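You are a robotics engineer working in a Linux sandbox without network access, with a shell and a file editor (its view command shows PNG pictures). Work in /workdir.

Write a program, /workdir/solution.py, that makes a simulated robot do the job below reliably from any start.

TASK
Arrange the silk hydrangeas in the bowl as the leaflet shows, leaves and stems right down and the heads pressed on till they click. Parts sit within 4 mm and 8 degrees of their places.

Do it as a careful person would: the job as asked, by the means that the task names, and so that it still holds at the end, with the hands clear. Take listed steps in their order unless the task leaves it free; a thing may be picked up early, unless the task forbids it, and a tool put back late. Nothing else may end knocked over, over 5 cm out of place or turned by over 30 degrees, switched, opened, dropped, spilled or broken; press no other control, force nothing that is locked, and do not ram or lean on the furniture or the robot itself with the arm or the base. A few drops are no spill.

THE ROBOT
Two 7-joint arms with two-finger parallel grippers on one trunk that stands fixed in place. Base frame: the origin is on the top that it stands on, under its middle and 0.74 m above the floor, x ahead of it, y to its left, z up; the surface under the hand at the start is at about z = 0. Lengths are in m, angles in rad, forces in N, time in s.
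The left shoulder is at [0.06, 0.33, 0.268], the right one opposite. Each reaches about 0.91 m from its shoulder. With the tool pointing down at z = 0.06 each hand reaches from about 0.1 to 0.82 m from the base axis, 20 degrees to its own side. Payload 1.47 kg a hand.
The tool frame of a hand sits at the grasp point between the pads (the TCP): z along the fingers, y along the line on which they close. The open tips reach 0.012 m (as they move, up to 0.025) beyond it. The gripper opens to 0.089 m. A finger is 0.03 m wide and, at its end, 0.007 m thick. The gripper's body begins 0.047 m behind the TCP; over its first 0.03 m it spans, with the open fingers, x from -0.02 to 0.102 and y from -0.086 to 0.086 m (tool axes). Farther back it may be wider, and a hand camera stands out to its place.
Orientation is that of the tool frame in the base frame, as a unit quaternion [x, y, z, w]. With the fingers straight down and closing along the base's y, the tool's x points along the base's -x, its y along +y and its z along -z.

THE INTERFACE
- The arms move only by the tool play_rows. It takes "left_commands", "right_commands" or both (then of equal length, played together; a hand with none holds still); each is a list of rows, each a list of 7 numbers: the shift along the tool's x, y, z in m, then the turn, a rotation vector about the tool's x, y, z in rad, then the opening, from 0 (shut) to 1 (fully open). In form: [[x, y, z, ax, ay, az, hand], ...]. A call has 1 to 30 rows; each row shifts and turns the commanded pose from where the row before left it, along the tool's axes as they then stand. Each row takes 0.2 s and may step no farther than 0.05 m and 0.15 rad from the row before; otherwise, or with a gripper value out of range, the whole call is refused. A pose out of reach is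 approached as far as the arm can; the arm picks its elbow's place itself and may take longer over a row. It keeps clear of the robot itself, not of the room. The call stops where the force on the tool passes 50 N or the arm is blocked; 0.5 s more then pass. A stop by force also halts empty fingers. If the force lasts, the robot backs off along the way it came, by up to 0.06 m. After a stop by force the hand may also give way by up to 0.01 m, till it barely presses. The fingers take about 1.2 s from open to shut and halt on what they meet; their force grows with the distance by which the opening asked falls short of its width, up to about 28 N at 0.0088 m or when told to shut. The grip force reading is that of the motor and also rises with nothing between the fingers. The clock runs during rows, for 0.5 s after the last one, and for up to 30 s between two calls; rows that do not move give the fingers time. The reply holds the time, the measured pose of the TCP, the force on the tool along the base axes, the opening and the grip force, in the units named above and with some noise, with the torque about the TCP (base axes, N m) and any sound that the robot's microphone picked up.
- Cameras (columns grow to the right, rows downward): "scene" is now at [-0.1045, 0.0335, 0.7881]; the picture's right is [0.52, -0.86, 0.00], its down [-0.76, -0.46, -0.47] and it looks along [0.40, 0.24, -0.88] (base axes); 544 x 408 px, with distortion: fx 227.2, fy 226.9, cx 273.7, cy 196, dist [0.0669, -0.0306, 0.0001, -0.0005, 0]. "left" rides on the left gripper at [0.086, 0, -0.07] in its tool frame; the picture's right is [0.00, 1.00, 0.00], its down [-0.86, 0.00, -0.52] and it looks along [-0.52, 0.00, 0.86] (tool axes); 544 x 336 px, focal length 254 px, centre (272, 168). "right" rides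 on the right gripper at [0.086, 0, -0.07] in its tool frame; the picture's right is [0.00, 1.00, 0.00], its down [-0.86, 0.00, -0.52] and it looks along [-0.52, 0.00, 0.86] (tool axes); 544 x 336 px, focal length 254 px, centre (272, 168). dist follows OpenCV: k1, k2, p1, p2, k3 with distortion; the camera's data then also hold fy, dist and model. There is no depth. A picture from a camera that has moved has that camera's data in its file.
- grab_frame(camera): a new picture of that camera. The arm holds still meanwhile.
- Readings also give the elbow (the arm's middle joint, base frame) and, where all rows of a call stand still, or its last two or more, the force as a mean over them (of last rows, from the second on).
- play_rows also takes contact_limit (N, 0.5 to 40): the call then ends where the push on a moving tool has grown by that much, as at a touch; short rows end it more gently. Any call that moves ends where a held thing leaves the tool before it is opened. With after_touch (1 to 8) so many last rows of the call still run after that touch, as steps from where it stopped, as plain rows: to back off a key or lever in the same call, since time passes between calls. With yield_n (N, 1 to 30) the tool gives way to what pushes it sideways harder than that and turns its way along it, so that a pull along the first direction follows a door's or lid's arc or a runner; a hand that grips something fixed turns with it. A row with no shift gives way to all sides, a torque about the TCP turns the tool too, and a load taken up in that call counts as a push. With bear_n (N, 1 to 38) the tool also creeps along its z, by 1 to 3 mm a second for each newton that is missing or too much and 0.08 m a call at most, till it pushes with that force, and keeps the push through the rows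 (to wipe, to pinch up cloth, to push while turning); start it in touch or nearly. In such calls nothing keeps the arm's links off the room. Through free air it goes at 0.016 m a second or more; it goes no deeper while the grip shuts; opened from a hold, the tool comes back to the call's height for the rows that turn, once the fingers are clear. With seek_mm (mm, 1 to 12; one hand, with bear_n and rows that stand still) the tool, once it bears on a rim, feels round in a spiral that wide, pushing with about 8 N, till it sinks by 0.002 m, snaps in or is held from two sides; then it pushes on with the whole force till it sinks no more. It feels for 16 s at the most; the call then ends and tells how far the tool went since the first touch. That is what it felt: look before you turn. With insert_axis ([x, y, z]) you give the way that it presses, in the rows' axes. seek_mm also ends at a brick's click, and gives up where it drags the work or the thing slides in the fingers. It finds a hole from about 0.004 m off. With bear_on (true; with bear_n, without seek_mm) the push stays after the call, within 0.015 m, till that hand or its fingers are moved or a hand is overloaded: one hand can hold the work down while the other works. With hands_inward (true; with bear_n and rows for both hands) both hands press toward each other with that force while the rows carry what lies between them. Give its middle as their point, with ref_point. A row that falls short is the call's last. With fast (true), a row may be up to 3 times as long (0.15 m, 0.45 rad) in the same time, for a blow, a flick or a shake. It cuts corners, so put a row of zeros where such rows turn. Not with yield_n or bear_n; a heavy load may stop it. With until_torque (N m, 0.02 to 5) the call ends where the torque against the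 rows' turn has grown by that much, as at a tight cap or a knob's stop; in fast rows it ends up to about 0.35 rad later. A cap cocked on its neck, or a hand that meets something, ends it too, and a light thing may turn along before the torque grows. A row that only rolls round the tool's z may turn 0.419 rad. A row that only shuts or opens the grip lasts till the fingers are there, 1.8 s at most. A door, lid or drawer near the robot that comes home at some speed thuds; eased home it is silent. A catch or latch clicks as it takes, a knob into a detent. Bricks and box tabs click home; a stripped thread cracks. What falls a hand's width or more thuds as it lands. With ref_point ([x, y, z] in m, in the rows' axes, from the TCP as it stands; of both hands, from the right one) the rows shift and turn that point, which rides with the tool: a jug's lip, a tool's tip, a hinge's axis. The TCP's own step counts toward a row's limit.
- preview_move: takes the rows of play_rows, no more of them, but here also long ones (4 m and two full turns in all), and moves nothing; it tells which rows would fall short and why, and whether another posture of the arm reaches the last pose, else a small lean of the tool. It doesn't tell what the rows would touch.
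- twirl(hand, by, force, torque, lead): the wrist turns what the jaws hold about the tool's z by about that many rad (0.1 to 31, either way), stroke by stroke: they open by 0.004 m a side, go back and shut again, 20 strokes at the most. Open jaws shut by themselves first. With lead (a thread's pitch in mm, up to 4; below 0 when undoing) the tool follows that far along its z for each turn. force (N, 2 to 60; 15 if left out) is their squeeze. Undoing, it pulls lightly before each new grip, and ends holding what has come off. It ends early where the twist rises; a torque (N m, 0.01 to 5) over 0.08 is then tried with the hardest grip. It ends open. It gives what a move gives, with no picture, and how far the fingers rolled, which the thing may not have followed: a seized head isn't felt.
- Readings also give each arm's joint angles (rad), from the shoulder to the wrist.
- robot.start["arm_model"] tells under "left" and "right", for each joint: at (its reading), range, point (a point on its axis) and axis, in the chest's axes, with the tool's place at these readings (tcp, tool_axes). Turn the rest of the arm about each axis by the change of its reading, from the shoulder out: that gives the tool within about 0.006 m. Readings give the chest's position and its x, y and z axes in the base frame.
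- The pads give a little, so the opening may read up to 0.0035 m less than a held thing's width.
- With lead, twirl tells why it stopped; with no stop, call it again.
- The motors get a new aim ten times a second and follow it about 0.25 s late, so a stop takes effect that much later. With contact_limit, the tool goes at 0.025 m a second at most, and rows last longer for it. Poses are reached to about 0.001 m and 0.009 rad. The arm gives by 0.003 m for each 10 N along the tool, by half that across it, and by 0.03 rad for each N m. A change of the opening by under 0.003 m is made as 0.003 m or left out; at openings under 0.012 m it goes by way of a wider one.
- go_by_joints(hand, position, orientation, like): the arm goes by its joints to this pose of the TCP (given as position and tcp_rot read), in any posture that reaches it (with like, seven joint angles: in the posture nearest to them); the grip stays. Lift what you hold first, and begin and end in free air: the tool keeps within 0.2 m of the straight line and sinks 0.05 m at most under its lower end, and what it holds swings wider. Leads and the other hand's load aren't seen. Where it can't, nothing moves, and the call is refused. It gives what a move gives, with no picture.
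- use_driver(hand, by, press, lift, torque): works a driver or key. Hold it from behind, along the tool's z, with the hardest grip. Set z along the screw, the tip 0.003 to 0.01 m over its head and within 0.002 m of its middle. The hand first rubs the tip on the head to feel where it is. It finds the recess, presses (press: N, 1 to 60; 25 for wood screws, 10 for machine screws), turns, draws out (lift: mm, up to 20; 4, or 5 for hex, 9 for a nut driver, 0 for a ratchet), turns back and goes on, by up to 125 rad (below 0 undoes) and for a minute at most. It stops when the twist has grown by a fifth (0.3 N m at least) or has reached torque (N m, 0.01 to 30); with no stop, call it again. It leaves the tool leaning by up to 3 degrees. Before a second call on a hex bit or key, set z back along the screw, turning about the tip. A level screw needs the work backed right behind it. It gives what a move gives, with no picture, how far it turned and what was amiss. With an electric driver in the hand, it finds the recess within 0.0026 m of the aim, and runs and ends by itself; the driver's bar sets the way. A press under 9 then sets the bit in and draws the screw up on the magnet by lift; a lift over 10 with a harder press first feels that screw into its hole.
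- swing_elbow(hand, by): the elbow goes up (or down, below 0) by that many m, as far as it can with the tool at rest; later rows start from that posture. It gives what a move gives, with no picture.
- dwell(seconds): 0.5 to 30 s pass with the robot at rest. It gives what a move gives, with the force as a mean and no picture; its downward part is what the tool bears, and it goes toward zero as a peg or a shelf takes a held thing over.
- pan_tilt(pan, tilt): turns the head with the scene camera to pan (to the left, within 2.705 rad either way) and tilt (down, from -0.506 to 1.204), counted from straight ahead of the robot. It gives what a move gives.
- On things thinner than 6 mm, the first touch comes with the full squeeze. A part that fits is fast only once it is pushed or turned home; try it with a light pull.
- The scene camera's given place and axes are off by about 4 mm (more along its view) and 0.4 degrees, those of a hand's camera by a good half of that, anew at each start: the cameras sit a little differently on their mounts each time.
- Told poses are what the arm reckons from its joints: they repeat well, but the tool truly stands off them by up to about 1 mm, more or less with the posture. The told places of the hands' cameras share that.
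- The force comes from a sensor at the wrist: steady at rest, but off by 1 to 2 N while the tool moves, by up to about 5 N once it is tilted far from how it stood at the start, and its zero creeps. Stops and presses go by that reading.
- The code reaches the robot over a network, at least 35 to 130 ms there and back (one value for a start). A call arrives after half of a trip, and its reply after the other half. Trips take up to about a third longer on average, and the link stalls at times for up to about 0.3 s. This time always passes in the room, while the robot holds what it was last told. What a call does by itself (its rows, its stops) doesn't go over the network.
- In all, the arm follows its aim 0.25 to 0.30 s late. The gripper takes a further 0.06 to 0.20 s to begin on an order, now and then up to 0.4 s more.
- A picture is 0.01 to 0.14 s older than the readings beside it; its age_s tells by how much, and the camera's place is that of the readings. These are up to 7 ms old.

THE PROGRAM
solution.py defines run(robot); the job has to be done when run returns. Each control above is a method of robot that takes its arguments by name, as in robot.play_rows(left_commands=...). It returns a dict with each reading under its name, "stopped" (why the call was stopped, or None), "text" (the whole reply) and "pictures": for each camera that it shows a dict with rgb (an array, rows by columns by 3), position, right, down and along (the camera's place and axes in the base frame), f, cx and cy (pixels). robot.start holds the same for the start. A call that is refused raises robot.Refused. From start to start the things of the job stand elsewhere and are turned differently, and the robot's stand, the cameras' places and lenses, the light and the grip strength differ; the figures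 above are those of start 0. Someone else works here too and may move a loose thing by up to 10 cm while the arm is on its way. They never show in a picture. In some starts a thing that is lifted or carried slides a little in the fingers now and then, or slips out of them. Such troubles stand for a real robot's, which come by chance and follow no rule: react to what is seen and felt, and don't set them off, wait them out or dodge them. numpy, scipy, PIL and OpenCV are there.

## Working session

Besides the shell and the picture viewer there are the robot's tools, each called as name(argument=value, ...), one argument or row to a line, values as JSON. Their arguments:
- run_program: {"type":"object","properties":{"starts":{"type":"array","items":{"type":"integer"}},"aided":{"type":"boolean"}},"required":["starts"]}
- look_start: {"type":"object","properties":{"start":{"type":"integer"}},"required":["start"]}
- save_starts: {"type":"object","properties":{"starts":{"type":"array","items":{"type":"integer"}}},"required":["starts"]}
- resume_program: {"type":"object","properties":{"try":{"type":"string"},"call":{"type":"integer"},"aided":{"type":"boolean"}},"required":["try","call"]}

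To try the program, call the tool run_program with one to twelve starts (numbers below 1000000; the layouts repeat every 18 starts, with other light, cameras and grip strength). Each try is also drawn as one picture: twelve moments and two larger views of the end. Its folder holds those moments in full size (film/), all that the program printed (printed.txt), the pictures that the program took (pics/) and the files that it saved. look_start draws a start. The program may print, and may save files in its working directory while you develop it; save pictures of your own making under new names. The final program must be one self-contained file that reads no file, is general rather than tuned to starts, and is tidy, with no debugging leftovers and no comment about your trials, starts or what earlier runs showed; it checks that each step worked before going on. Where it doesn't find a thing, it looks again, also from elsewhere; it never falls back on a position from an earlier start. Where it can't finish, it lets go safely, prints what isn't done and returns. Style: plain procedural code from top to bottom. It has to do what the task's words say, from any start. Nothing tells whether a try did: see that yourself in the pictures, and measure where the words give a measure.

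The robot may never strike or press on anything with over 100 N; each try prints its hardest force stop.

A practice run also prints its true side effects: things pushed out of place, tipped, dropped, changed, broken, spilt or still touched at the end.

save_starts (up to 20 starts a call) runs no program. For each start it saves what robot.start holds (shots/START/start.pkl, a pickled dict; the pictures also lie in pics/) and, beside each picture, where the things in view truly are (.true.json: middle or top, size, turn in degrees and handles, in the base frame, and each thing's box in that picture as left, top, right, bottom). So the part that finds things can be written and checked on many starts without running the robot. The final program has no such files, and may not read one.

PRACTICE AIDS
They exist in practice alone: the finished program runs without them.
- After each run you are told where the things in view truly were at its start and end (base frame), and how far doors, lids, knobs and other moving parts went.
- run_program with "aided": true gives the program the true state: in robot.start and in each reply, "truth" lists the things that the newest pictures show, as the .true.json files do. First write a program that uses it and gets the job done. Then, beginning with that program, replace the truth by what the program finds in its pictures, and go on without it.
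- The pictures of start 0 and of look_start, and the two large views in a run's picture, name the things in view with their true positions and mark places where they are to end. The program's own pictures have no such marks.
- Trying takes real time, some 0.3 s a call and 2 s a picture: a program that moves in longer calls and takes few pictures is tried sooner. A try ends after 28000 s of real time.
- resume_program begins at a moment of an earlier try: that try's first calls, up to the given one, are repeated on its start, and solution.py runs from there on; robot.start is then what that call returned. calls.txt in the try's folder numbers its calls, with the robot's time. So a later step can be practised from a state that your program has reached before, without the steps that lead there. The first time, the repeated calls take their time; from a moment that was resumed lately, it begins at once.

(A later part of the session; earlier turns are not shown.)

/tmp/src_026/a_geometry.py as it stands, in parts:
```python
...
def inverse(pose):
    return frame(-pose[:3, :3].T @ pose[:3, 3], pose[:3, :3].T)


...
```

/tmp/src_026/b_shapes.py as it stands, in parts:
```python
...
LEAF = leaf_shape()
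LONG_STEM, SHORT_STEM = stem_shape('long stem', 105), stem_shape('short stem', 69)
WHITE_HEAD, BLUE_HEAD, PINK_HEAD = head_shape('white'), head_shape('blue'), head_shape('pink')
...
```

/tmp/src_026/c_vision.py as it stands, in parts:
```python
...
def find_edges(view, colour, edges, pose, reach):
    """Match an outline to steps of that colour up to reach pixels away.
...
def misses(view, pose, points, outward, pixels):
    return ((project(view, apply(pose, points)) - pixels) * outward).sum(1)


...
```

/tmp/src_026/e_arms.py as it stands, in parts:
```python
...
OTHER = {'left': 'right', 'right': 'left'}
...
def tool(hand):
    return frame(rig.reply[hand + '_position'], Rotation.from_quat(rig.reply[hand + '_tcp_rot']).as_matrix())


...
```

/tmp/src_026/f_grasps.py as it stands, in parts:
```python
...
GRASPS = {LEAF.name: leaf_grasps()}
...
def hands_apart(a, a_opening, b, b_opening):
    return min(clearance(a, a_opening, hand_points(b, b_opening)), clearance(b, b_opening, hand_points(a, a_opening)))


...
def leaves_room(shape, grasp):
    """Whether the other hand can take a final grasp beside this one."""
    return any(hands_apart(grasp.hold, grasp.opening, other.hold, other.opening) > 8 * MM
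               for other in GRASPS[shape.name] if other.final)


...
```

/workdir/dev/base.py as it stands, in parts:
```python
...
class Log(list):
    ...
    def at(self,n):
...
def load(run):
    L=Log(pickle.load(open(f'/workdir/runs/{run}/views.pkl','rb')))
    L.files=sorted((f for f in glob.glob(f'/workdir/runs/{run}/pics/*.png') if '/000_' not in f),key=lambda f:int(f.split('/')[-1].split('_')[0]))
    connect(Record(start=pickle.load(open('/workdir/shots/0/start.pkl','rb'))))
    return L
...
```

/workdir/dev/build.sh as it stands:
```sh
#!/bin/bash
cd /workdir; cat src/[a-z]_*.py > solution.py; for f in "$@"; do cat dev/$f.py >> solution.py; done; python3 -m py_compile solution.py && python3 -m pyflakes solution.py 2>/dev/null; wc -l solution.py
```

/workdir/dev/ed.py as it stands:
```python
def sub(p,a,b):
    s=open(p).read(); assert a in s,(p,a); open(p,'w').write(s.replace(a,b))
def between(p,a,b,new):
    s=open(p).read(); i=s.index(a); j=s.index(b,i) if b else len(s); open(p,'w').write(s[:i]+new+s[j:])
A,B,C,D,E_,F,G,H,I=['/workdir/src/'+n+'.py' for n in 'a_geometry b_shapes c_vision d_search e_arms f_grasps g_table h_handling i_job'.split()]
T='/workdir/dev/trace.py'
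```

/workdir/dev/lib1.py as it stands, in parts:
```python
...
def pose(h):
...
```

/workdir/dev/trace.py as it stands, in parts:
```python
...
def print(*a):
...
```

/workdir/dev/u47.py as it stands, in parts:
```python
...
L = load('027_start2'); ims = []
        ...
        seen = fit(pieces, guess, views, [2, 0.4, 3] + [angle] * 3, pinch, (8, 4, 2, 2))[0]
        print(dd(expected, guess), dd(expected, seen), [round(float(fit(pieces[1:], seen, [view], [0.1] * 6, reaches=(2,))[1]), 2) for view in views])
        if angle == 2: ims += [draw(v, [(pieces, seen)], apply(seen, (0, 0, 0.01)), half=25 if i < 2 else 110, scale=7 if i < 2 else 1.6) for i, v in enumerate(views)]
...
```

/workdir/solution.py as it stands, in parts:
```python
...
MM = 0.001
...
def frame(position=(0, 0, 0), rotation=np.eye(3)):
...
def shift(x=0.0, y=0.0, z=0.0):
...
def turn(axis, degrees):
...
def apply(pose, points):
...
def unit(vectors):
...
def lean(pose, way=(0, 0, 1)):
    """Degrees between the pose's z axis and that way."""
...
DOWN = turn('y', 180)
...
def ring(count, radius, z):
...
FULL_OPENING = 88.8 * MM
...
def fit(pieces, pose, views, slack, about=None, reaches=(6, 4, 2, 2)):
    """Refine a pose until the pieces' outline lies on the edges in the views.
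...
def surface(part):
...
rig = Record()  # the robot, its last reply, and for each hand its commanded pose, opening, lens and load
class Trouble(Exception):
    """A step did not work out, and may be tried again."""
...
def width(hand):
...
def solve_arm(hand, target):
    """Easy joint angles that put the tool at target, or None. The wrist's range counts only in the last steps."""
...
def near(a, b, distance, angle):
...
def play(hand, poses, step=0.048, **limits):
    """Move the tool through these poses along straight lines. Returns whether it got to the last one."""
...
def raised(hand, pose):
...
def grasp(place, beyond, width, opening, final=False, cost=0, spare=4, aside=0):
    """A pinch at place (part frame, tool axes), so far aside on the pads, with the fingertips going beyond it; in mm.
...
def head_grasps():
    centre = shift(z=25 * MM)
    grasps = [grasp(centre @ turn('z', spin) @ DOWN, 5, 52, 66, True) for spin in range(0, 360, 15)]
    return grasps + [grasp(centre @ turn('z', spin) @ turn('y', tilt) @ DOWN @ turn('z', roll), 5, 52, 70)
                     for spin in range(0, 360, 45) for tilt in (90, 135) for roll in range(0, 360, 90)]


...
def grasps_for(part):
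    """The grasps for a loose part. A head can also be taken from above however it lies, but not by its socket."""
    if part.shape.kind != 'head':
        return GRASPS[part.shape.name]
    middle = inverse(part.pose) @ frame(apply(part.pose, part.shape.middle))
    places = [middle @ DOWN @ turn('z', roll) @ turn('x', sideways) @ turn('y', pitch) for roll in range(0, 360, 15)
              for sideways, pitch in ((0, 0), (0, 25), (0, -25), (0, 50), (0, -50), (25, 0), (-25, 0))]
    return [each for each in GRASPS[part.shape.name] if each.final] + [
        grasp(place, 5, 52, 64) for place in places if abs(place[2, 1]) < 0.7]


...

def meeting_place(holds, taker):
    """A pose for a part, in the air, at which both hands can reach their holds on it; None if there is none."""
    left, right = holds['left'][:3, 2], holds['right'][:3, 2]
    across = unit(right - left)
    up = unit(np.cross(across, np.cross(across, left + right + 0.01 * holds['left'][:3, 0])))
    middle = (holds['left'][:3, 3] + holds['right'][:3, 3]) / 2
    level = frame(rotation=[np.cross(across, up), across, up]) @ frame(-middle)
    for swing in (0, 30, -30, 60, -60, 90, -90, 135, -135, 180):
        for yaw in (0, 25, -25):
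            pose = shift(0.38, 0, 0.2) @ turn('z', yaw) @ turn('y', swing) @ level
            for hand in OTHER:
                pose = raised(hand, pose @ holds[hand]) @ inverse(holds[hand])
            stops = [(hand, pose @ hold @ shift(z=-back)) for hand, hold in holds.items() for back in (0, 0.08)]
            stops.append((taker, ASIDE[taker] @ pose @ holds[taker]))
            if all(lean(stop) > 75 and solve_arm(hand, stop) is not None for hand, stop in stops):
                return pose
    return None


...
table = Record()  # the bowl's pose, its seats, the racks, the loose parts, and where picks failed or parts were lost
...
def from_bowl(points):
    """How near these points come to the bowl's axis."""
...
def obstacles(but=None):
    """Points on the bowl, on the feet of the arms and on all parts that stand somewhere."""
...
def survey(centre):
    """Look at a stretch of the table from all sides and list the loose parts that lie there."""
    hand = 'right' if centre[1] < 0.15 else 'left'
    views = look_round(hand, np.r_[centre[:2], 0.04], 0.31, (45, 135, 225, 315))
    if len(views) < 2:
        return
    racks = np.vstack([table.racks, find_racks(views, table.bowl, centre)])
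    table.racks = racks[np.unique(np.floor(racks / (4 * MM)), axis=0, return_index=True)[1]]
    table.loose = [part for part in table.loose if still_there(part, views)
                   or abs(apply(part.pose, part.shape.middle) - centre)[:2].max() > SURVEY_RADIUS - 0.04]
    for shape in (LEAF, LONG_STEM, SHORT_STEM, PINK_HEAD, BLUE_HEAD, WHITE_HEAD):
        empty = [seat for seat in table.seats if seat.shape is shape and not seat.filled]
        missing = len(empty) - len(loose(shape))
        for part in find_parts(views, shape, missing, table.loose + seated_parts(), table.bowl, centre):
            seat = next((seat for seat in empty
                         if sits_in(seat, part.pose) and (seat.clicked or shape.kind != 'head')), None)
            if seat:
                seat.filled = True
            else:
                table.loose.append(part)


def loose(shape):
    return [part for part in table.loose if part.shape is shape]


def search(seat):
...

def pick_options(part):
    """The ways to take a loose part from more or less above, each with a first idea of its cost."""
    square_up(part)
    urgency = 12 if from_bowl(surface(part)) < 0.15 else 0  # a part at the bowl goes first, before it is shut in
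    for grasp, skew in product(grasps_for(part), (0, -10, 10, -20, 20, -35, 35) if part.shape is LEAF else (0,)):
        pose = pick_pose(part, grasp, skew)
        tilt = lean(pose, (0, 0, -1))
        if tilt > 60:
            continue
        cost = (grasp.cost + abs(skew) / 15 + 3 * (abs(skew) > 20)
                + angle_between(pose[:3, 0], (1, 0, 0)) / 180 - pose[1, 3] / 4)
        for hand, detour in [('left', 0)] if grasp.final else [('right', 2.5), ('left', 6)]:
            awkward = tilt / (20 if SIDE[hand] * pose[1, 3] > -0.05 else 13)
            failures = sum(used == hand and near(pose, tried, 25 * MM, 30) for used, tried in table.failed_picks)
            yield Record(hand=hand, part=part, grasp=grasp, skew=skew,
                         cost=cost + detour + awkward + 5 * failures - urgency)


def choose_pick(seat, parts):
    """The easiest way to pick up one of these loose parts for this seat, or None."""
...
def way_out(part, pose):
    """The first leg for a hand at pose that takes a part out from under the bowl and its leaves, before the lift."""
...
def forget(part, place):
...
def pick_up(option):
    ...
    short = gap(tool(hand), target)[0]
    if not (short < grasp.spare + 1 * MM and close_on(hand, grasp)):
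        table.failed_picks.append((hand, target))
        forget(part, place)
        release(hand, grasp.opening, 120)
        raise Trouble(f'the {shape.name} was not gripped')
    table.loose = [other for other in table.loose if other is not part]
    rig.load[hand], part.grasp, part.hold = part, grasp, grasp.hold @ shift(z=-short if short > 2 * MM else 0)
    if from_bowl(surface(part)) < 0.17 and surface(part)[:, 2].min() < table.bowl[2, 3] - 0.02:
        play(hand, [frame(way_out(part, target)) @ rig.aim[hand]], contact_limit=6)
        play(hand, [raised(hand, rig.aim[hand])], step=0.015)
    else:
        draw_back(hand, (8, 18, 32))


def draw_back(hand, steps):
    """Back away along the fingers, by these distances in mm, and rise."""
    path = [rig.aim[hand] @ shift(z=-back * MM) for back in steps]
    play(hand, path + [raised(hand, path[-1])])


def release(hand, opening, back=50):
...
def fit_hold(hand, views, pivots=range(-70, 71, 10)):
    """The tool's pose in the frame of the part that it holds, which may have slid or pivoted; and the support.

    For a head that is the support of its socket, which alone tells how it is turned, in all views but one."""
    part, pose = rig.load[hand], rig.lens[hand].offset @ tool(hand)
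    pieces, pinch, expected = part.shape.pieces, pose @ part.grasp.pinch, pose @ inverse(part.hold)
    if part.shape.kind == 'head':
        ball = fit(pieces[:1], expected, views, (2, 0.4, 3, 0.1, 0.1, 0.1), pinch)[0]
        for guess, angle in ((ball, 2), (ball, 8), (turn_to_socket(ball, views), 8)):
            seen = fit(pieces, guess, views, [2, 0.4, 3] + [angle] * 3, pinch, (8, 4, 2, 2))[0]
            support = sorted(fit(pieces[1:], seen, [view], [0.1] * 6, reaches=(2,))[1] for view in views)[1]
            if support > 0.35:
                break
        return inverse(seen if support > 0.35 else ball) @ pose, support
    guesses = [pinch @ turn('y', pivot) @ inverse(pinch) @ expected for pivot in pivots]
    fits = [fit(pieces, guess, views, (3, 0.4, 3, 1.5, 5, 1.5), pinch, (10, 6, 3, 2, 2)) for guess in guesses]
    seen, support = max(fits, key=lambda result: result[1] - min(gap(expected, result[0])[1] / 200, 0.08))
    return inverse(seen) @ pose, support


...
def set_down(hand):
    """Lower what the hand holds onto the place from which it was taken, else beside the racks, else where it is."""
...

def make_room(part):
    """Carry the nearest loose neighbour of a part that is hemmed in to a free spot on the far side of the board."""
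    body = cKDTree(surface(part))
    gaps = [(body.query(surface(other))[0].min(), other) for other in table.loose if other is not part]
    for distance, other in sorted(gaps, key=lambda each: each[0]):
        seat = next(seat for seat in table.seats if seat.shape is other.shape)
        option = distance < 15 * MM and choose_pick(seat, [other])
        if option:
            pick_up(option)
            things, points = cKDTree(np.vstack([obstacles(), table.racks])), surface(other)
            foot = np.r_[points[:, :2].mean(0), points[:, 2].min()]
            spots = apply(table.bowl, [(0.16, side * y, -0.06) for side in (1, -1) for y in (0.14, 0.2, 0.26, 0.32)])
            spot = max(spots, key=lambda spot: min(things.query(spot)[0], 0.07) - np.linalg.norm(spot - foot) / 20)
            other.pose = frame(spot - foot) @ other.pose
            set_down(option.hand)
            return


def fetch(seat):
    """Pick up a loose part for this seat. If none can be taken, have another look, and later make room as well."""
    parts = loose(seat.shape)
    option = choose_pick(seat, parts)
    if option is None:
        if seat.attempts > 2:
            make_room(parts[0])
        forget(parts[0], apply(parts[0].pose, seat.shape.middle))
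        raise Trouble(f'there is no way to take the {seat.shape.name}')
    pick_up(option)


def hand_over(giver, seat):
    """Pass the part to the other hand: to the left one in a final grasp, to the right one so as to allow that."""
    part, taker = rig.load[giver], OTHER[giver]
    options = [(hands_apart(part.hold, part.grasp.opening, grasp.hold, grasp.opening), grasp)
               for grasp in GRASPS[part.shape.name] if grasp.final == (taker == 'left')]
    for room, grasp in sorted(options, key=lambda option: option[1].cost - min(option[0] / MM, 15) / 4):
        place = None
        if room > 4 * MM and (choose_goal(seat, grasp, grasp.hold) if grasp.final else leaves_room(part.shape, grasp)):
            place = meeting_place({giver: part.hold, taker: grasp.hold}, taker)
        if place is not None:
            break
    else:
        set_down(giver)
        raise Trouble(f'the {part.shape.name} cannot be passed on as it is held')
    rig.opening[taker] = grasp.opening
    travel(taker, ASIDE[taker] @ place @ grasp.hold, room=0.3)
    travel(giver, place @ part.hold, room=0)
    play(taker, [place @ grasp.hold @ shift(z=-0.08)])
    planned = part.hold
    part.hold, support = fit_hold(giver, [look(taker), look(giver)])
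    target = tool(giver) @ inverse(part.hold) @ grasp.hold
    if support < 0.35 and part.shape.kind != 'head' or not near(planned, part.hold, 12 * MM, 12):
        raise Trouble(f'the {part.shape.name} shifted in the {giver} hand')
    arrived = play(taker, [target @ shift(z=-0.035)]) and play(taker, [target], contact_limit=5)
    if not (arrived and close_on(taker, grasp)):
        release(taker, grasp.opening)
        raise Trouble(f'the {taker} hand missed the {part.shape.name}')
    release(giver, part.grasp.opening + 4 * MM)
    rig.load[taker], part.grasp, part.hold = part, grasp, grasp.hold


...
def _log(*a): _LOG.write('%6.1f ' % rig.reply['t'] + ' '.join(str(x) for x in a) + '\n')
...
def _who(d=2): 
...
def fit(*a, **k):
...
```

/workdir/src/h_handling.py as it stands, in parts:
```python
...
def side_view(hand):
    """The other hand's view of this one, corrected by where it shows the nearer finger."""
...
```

```bash
cd /workdir; python3 - <<'E'
exec(open('/workdir/dev/ed.py').read())
sub(H, "fit(pieces[1:], seen, [view], [0.1] * 6, reaches=(2,))[1] for view in views)[1]", "fit(pieces[1:], seen, [view], [0.4] * 6, reaches=(2,))[1] for view in views)[1]")
# shallower pinch on a ball
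sub(F, "grasp(centre @ turn('z', spin) @ DOWN, 5, 52, 66, True) for spin", "grasp(centre @ turn('z', spin) @ DOWN, 5, 52, 66, True, spare=11) for spin")
sub(F, "        grasp(place, 5, 52, 64) for place in places", "        grasp(place, 5, 52, 64, spare=11) for place in places")
# pegs
sub(G, """            else:
                table.loose.append(part)
""", """            else:
                table.loose.append(part)
    for part in table.loose:
        middle = apply(part.pose, part.shape.middle)
        if part.shape.kind == 'head' and middle[2] > table.bowl[2, 3] - 0.03:  # it stands on a peg
            table.racks = np.vstack([table.racks] + [middle + ring(4, 2.5, z) for z in (-12, -20, -28)])
""")
# meeting place
sub(F, '''def meeting_place(holds, taker):
    """A pose for a part, in the air, at which both hands can reach their holds on it; None if there is none."""''',
'''def within_easy_reach(hand, pose):
    angles = solve_arm(hand, pose) if lean(pose) > 75 else None
    return angles is not None and abs(angles[6]) < 2.8


def meeting_place(holds, taker, failed):
    """A pose for a part, in the air, at which both hands can reach their holds on it; None if there is none."""''')
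sub(F, """            if all(lean(stop) > 75 and solve_arm(hand, stop) is not None for hand, stop in stops):
""", """            if not failed(taker, pose @ holds[taker]) and all(within_easy_reach(*stop) for stop in stops):
""")
sub(H, "taker: grasp.hold}, taker)", "taker: grasp.hold}, taker, failures_at)")
sub(H, """        release(taker, grasp.opening)
        raise Trouble(f'the {taker} hand missed""", """        table.failed_picks.append((taker, target))
        release(taker, grasp.opening)
        raise Trouble(f'the {taker} hand missed""")
sub(H, '''def pick_options(part):''', '''def failures_at(hand, pose):
    """How often this hand has failed to take a part at about this pose."""
    return sum(used == hand and near(pose, tried, 25 * MM, 30) for used, tried in table.failed_picks)


def pick_options(part):''')
sub(H, """            failures = sum(used == hand and near(pose, tried, 25 * MM, 30) for used, tried in table.failed_picks)
            yield Record(hand=hand, part=part, grasp=grasp, skew=skew,
""", """            failures = failures_at(hand, pose)
            yield Record(hand=hand, part=part, grasp=grasp, skew=skew, failures=failures,
""")
# lift
sub(H, """    if from_bowl(surface(part)) < 0.17 and surface(part)[:, 2].min() < table.bowl[2, 3] - 0.02:
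        play(hand, [frame(way_out(part, target)) @ rig.aim[hand]], contact_limit=6)
        play(hand, [raised(hand, rig.aim[hand])], step=0.015)
    else:
        draw_back(hand, (8, 18, 32))


def draw_back(hand, steps):
    \"\"\"Back away along the fingers, by these distances in mm, and rise.\"\"\"
    path = [rig.aim[hand] @ shift(z=-back * MM) for back in steps]
    play(hand, path + [raised(hand, path[-1])])
""", """    lift(hand, part)


def lift(hand, part):
    \"\"\"Take up a part that has been gripped. A head that stands free comes in from the table's edge as it rises.\"\"\"
    body, start = surface(part), rig.aim[hand]
    if from_bowl(body) < 0.17 and body[:, 2].min() < table.bowl[2, 3] - 0.02:
        play(hand, [frame(way_out(part, start)) @ start], contact_limit=6)
        play(hand, [raised(hand, rig.aim[hand])], step=0.015)
    elif part.shape.kind == 'head' and cKDTree(obstacles()).query(body)[0].min() > 15 * MM:
        inward = unit((table.bowl - start)[:3, 3] * (1, 1, 0)) * np.clip(from_bowl(body) - 0.23, 0, 0.12)
        draw_back(hand, (8, 18), inward)
    else:
        draw_back(hand, (8, 18, 32))


def draw_back(hand, steps, drift=(0, 0, 0)):
    \"\"\"Back away along the fingers, by these distances in mm, and rise, going sideways by drift on the way up.\"\"\"
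    path = [rig.aim[hand] @ shift(z=-back * MM) for back in steps]
    play(hand, path + [frame(drift) @ raised(hand, path[-1])])
""")
sub(H, '''def make_room(part):
    """Carry the nearest loose neighbour of a part that is hemmed in to a free spot on the far side of the board."""''',
'''def make_room(part):
    """Carry a close neighbour of a loose part to a free spot on the board. Returns whether there was one to take."""''')
sub(H, """            set_down(option.hand)
            return
""", """            set_down(option.hand)
            return True
    return False
""")
sub(H, '''    """Pick up a loose part for this seat. If none can be taken, have another look, and later make room as well."""
    parts = loose(seat.shape)
    option = choose_pick(seat, parts)
    if option is None:
        if seat.attempts > 2:
            make_room(parts[0])
        forget(parts[0], apply(parts[0].pose, seat.shape.middle))
        raise Trouble(f'there is no way to take the {seat.shape.name}')
    pick_up(option)
''', '''    """Pick up a loose part for this seat. One that cannot be taken is looked at anew; in the end it is given room."""
    option = choose_pick(seat, loose(seat.shape))
    part, stuck = (option.part, option.failures > 1) if option else (loose(seat.shape)[0], seat.attempts > 2)
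    if stuck and make_room(part) or not option:
        forget(part, apply(part.pose, part.shape.middle))
        raise Trouble(f'the {part.shape.name} is hard to get at')
    pick_up(option)
''')
E
dev/build.sh; awk 'length>120' solution.py; sed -i 's/\[0.1\] \* 6, reaches/[0.4] * 6, reaches/' dev/u47.py; python3 dev/u47.py | grep -v "^\["; ls dev/u3*.py dev/u4*.py; grep -l meeting_place dev/*.py
```

```text
1607 solution.py
0.19230769230769232
ball [-0.3 -0.  -0.6 -0.  -0.  -0. ] 0.38650306748466257
0.6153846153846154
ball [ 0.   0.2 -0.1 -0.  -0.  -0. ] 0.3563218390804598
dev/u3.py
dev/u30.py
dev/u31.py
dev/u32.py
dev/u33.py
dev/u34.py
dev/u35.py
dev/u36.py
dev/u37.py
dev/u38.py
dev/u39.py
dev/u4.py
dev/u40.py
dev/u41.py
dev/u42.py
dev/u43.py
dev/u44.py
dev/u45.py
dev/u46.py
dev/u47.py
dev/u48.py
dev/x1.py
```

```bash
cd /workdir; cat >> dev/u47.py <<'E'
v = L.at(128); views = [v]
L2 = load('027_start2'); raw = L2.at(128)
p = rig.load['left']; pose = rig.lens['left'].offset @ tool('left') @ inverse(p.hold)
for w in (raw, v):
    pts, out, pix, found = find_edges(w, *p.shape.pieces[1], pose, 2)
    print((pts * 1000).round(1).tolist(), found.astype(int), misses(w, pose, pts, out, pix))
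E
python3 dev/u47.py | tail -4
```

```text
[ 0.   0.2 -0.1 -0.  -0.  -0. ] [ 0.8 -0.2  0.  -1.3 -1.9 -0.1] [0.62, 0.69, 0.0]
[ 0.   0.2 -0.1 -0.  -0.  -0. ] [ 0.8 -0.2  0.  -1.3 -1.9 -0.1] [0.62, 0.69, 0.0]
[[4.3, 3.1, 0.5], [-4.3, -3.1, 0.5], [4.3, 3.1, 1.5], [-4.3, -3.1, 1.5], [4.3, 3.1, 2.5], [-4.3, -3.1, 2.5], [4.3, 3.1, 3.5], [-4.3, -3.1, 3.5], [5.2, 0.8, 0.0], [4.7, 2.4, 0.0], [-3.7, -3.7, 0.0], [-2.4, -4.7, 0.0], [-0.8, -5.2, 0.0], [0.8, -5.2, 0.0], [2.4, -4.7, 0.0], [3.7, -3.7, 0.0], [4.7, -2.4, 0.0], [5.2, -0.8, 0.0]] [1 0 1 1 1 1 1 1 1 1 1 1 1 1 1 1 1 1] [-0.   0.9 -0.  -0.8  0.  -0.9  0.  -0.9  0.3  1.1  0.4  0.3  0.3  0.4  0.3  0.4  0.4  0.4]
[[4.3, 3.1, 0.5], [-4.3, -3.1, 0.5], [4.3, 3.1, 1.5], [-4.3, -3.1, 1.5], [4.3, 3.1, 2.5], [-4.3, -3.1, 2.5], [4.3, 3.1, 3.5], [-4.3, -3.1, 3.5], [5.2, 0.8, 0.0], [4.7, 2.4, 0.0], [-3.7, -3.7, 0.0], [-2.4, -4.7, 0.0], [-0.8, -5.2, 0.0], [0.8, -5.2, 0.0], [2.4, -4.7, 0.0], [3.7, -3.7, 0.0], [4.7, -2.4, 0.0], [5.2, -0.8, 0.0]] [1 0 1 1 1 1 1 1 1 1 1 1 1 1 1 1 1 1] [-0.2  1.  -0.3 -0.6 -0.2 -0.6 -0.2 -0.7  1.2  1.6  1.   1.   1.   1.1  1.   1.   1.2  1.2]
```

View /workdir/dev/v.png

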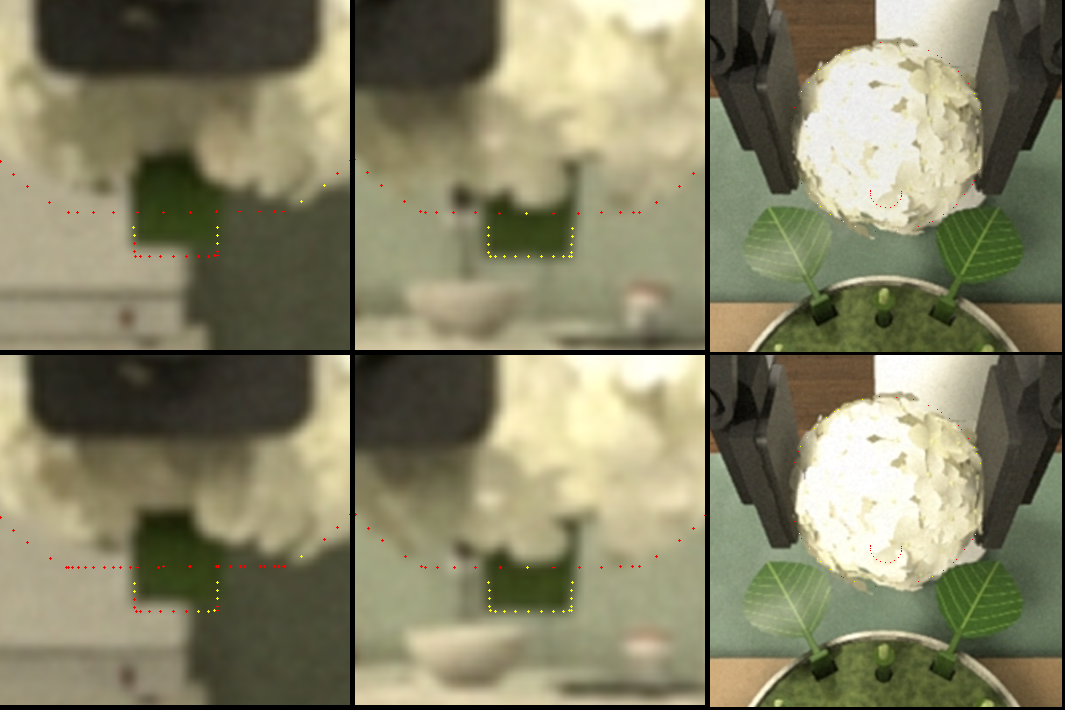

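```bash
cd /workdir; python3 - <<'E'
exec(open('/workdir/dev/ed.py').read())
sub(H, "[0.4] * 6, reaches=(2,))[1] for view in views)[1]", "[0.4] * 6, reaches=(4, 2))[1] for view in views)[1]")
E
python3 dev/u47.py | grep -v "^\["
cat > dev/u49.py <<'E'
# meeting places: how many hand-overs found one, before and after the wrist margin
exec(open('/workdir/dev/base.py').read())
L = load('027_start1'); L.at(135)
rng = np.random.default_rng(0)
for shape, giver in ((LEAF, 'right'), (SHORT_STEM, 'right'), (WHITE_HEAD, 'right'), (WHITE_HEAD, 'left'), (LEAF, 'left')):
    taker = OTHER[giver]; n = ok = 0
    gs = [g for g in GRASPS[shape.name] if not g.final and (giver == 'left' or leaves_room(shape, g))]
    for i in rng.permutation(len(gs))[:14]:
        g = gs[i]; rig.load = {'left': None, 'right': None}; rig.load[giver] = Record(shape=shape, hold=g.hold, grasp=g); rig.opening = {'left': 0.03, 'right': 0.03}
        opts = [(hands_apart(g.hold, g.opening, o.hold, o.opening), o) for o in GRASPS[shape.name] if o.final == (taker == 'left')]
        opts = [o for r, o in sorted(opts, key=lambda option: option[1].cost - min(option[0] / MM, 15) / 4) if r > 4 * MM][:6]
        if not opts: continue
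        n += 1; ok += any(meeting_place({giver: g.hold, taker: o.hold}, taker, lambda *a: 0) is not None for o in opts)
    print(shape.name, giver, ok, n)
E
time python3 dev/u49.py
```

```text
0.2692307692307692
ball [-0.3 -0.  -0.6 -0.  -0.  -0. ] 0.38650306748466257
0.46153846153846156
ball [ 0.   0.2 -0.1 -0.  -0.  -0. ] 0.3563218390804598
leaf right 14 14
short stem right 14 14
white head right 14 14
white head left 14 14
leaf left 14 14
real	0m11.600s
user	0m11.721s
sys	0m0.048s
```

```bash
cd /workdir; cat > dev/u50.py <<'E'
exec(open('/workdir/dev/base.py').read())
import os
R = []
for d in sorted(glob.glob('/workdir/runs/02[357]_*')):
    L = load(os.path.basename(d)); views = []
    for n, l in enumerate(L):
        if not (l['who'] == 'inspect' and l['load'] and 'head' in l['load'][1]): views = []; continue
        v = L.at(n); hand = l['load'][0]
        if l['hand'] != hand:
            globals()['look'] = lambda h: v; views.append(side_view(hand)); continue
        part, pose = rig.load[hand], rig.lens[hand].offset @ tool(hand)
        if not part.grasp.final: continue
        vs = views + [v]
        pieces, pinch, expected = part.shape.pieces, pose @ part.grasp.pinch, pose @ inverse(part.hold)
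        ball = fit(pieces[:1], expected, vs, (2, 0.4, 3, 0.1, 0.1, 0.1), pinch)[0]
        seen = fit(pieces, ball, vs, [2, 0.4, 3] + [2] * 3, pinch, (8, 4, 2, 2))[0]
        row = [sorted(fit(pieces[1:], seen, [w], [s] * 6, reaches=r)[1] for w in vs)[1] for s, r in ((0.1, (2,)), (0.8, (2, 2)), (1.5, (2, 2)), (0.8, (3, 2)), (1.5, (3, 2)))]
        R.append(row)
        if min(row) < 0.45: print(d[-12:], n, len(vs), np.round(row, 2).tolist())
print(len(R), np.mean(R, 0).round(3).tolist())
E
time python3 dev/u50.py
```

```text
/027_start16 130 3 [0.27, 0.46, 0.69, 0.65, 0.65]
/027_start16 132 4 [0.38, 0.68, 0.68, 0.62, 0.62]
s/027_start2 130 3 [0.19, 0.54, 0.69, 0.65, 0.69]
s/027_start2 132 4 [0.19, 0.5, 0.65, 0.65, 0.65]
s/027_start2 140 3 [0.31, 0.65, 0.65, 0.65, 0.65]
/027_start34 133 3 [0.31, 0.54, 0.62, 0.58, 0.62]
/027_start34 144 3 [0.0, 0.0, 0.0, 0.0, 0.0]
/027_start34 186 3 [0.23, 0.5, 0.54, 0.54, 0.54]
/027_start34 199 3 [0.35, 0.35, 0.58, 0.46, 0.62]
/027_start34 200 3 [0.38, 0.42, 0.58, 0.54, 0.62]
/027_start38 203 3 [0.28, 0.28, 0.28, 0.28, 0.28]
161 [0.63, 0.649, 0.655, 0.653, 0.655]
real	0m12.063s
user	0m11.743s
sys	0m0.114s
```

```bash
cd /workdir; python3 - <<'E'
exec(open('/workdir/dev/ed.py').read())
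sub(H, "[0.4] * 6, reaches=(4, 2))[1] for view in views)[1]", "[1.5] * 6, reaches=(2, 2))[1] for view in views)[1]")
E
cat > dev/x_head.py <<'E'

_TMAX = 1700
_lift, _search, _check_seat = lift, search, check_seat
_D = Record(rng=None, seen={})
class _Slip:
    def __init__(self, robot, hand, k): self._r, self.hand, self.k = robot, hand, k
    def __getattr__(self, n): return getattr(self._r, n)
    def play_rows(self, **a):
        rig.robot = self._r; key = self.hand + '_commands'
        if 'contact_limit' in a: return self._r.play_rows(**a)
        rows = a[key]; k = int(self.k * len(rows))
        a[key] = rows[:k] + [row[:6] + [(width(self.hand) + 12 * MM) / FULL_OPENING] for row in rows[k:]]
        _log('DROP', rig.load[self.hand].shape.name, k, len(rows), tool(self.hand)[:3, 3] * 1000)
        self._r.play_rows(**a)
        return self._r.play_rows(**{key: [[0] * 7]})
def lift(hand, part):
    if _D.rng is None: _D.rng = np.random.default_rng(int(rig.robot.start['pictures']['left']['rgb'].sum()))
    on_peg = part.shape.kind == 'head' and part.pose[2, 3] > 0.019 and lean(part.pose) < 10
    index = sum(s.filled for s in table.seats if s.shape.kind == 'head')
    if on_peg and _who(3) != 'make_room' and _D.seen.get(index, 0) < 2 and index < 5:
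        _D.seen[index] = _D.seen.get(index, 0) + 1
        rig.robot = _Slip(rig.robot, hand, _D.rng.uniform(0.15, 1))
    _lift(hand, part)
def search(seat):
    try: _search(seat)
    except GiveUp:
        _log('PRINT LOST', seat.shape.name); seat.filled = seat.fake = True
def check_seat(seat, *a):
    if not hasattr(seat, 'fake'): _check_seat(seat, *a)
E
dev/build.sh; awk 'length>120' solution.py; dev/build.sh trace x_head
```

```text
1607 solution.py
1726 solution.py
```

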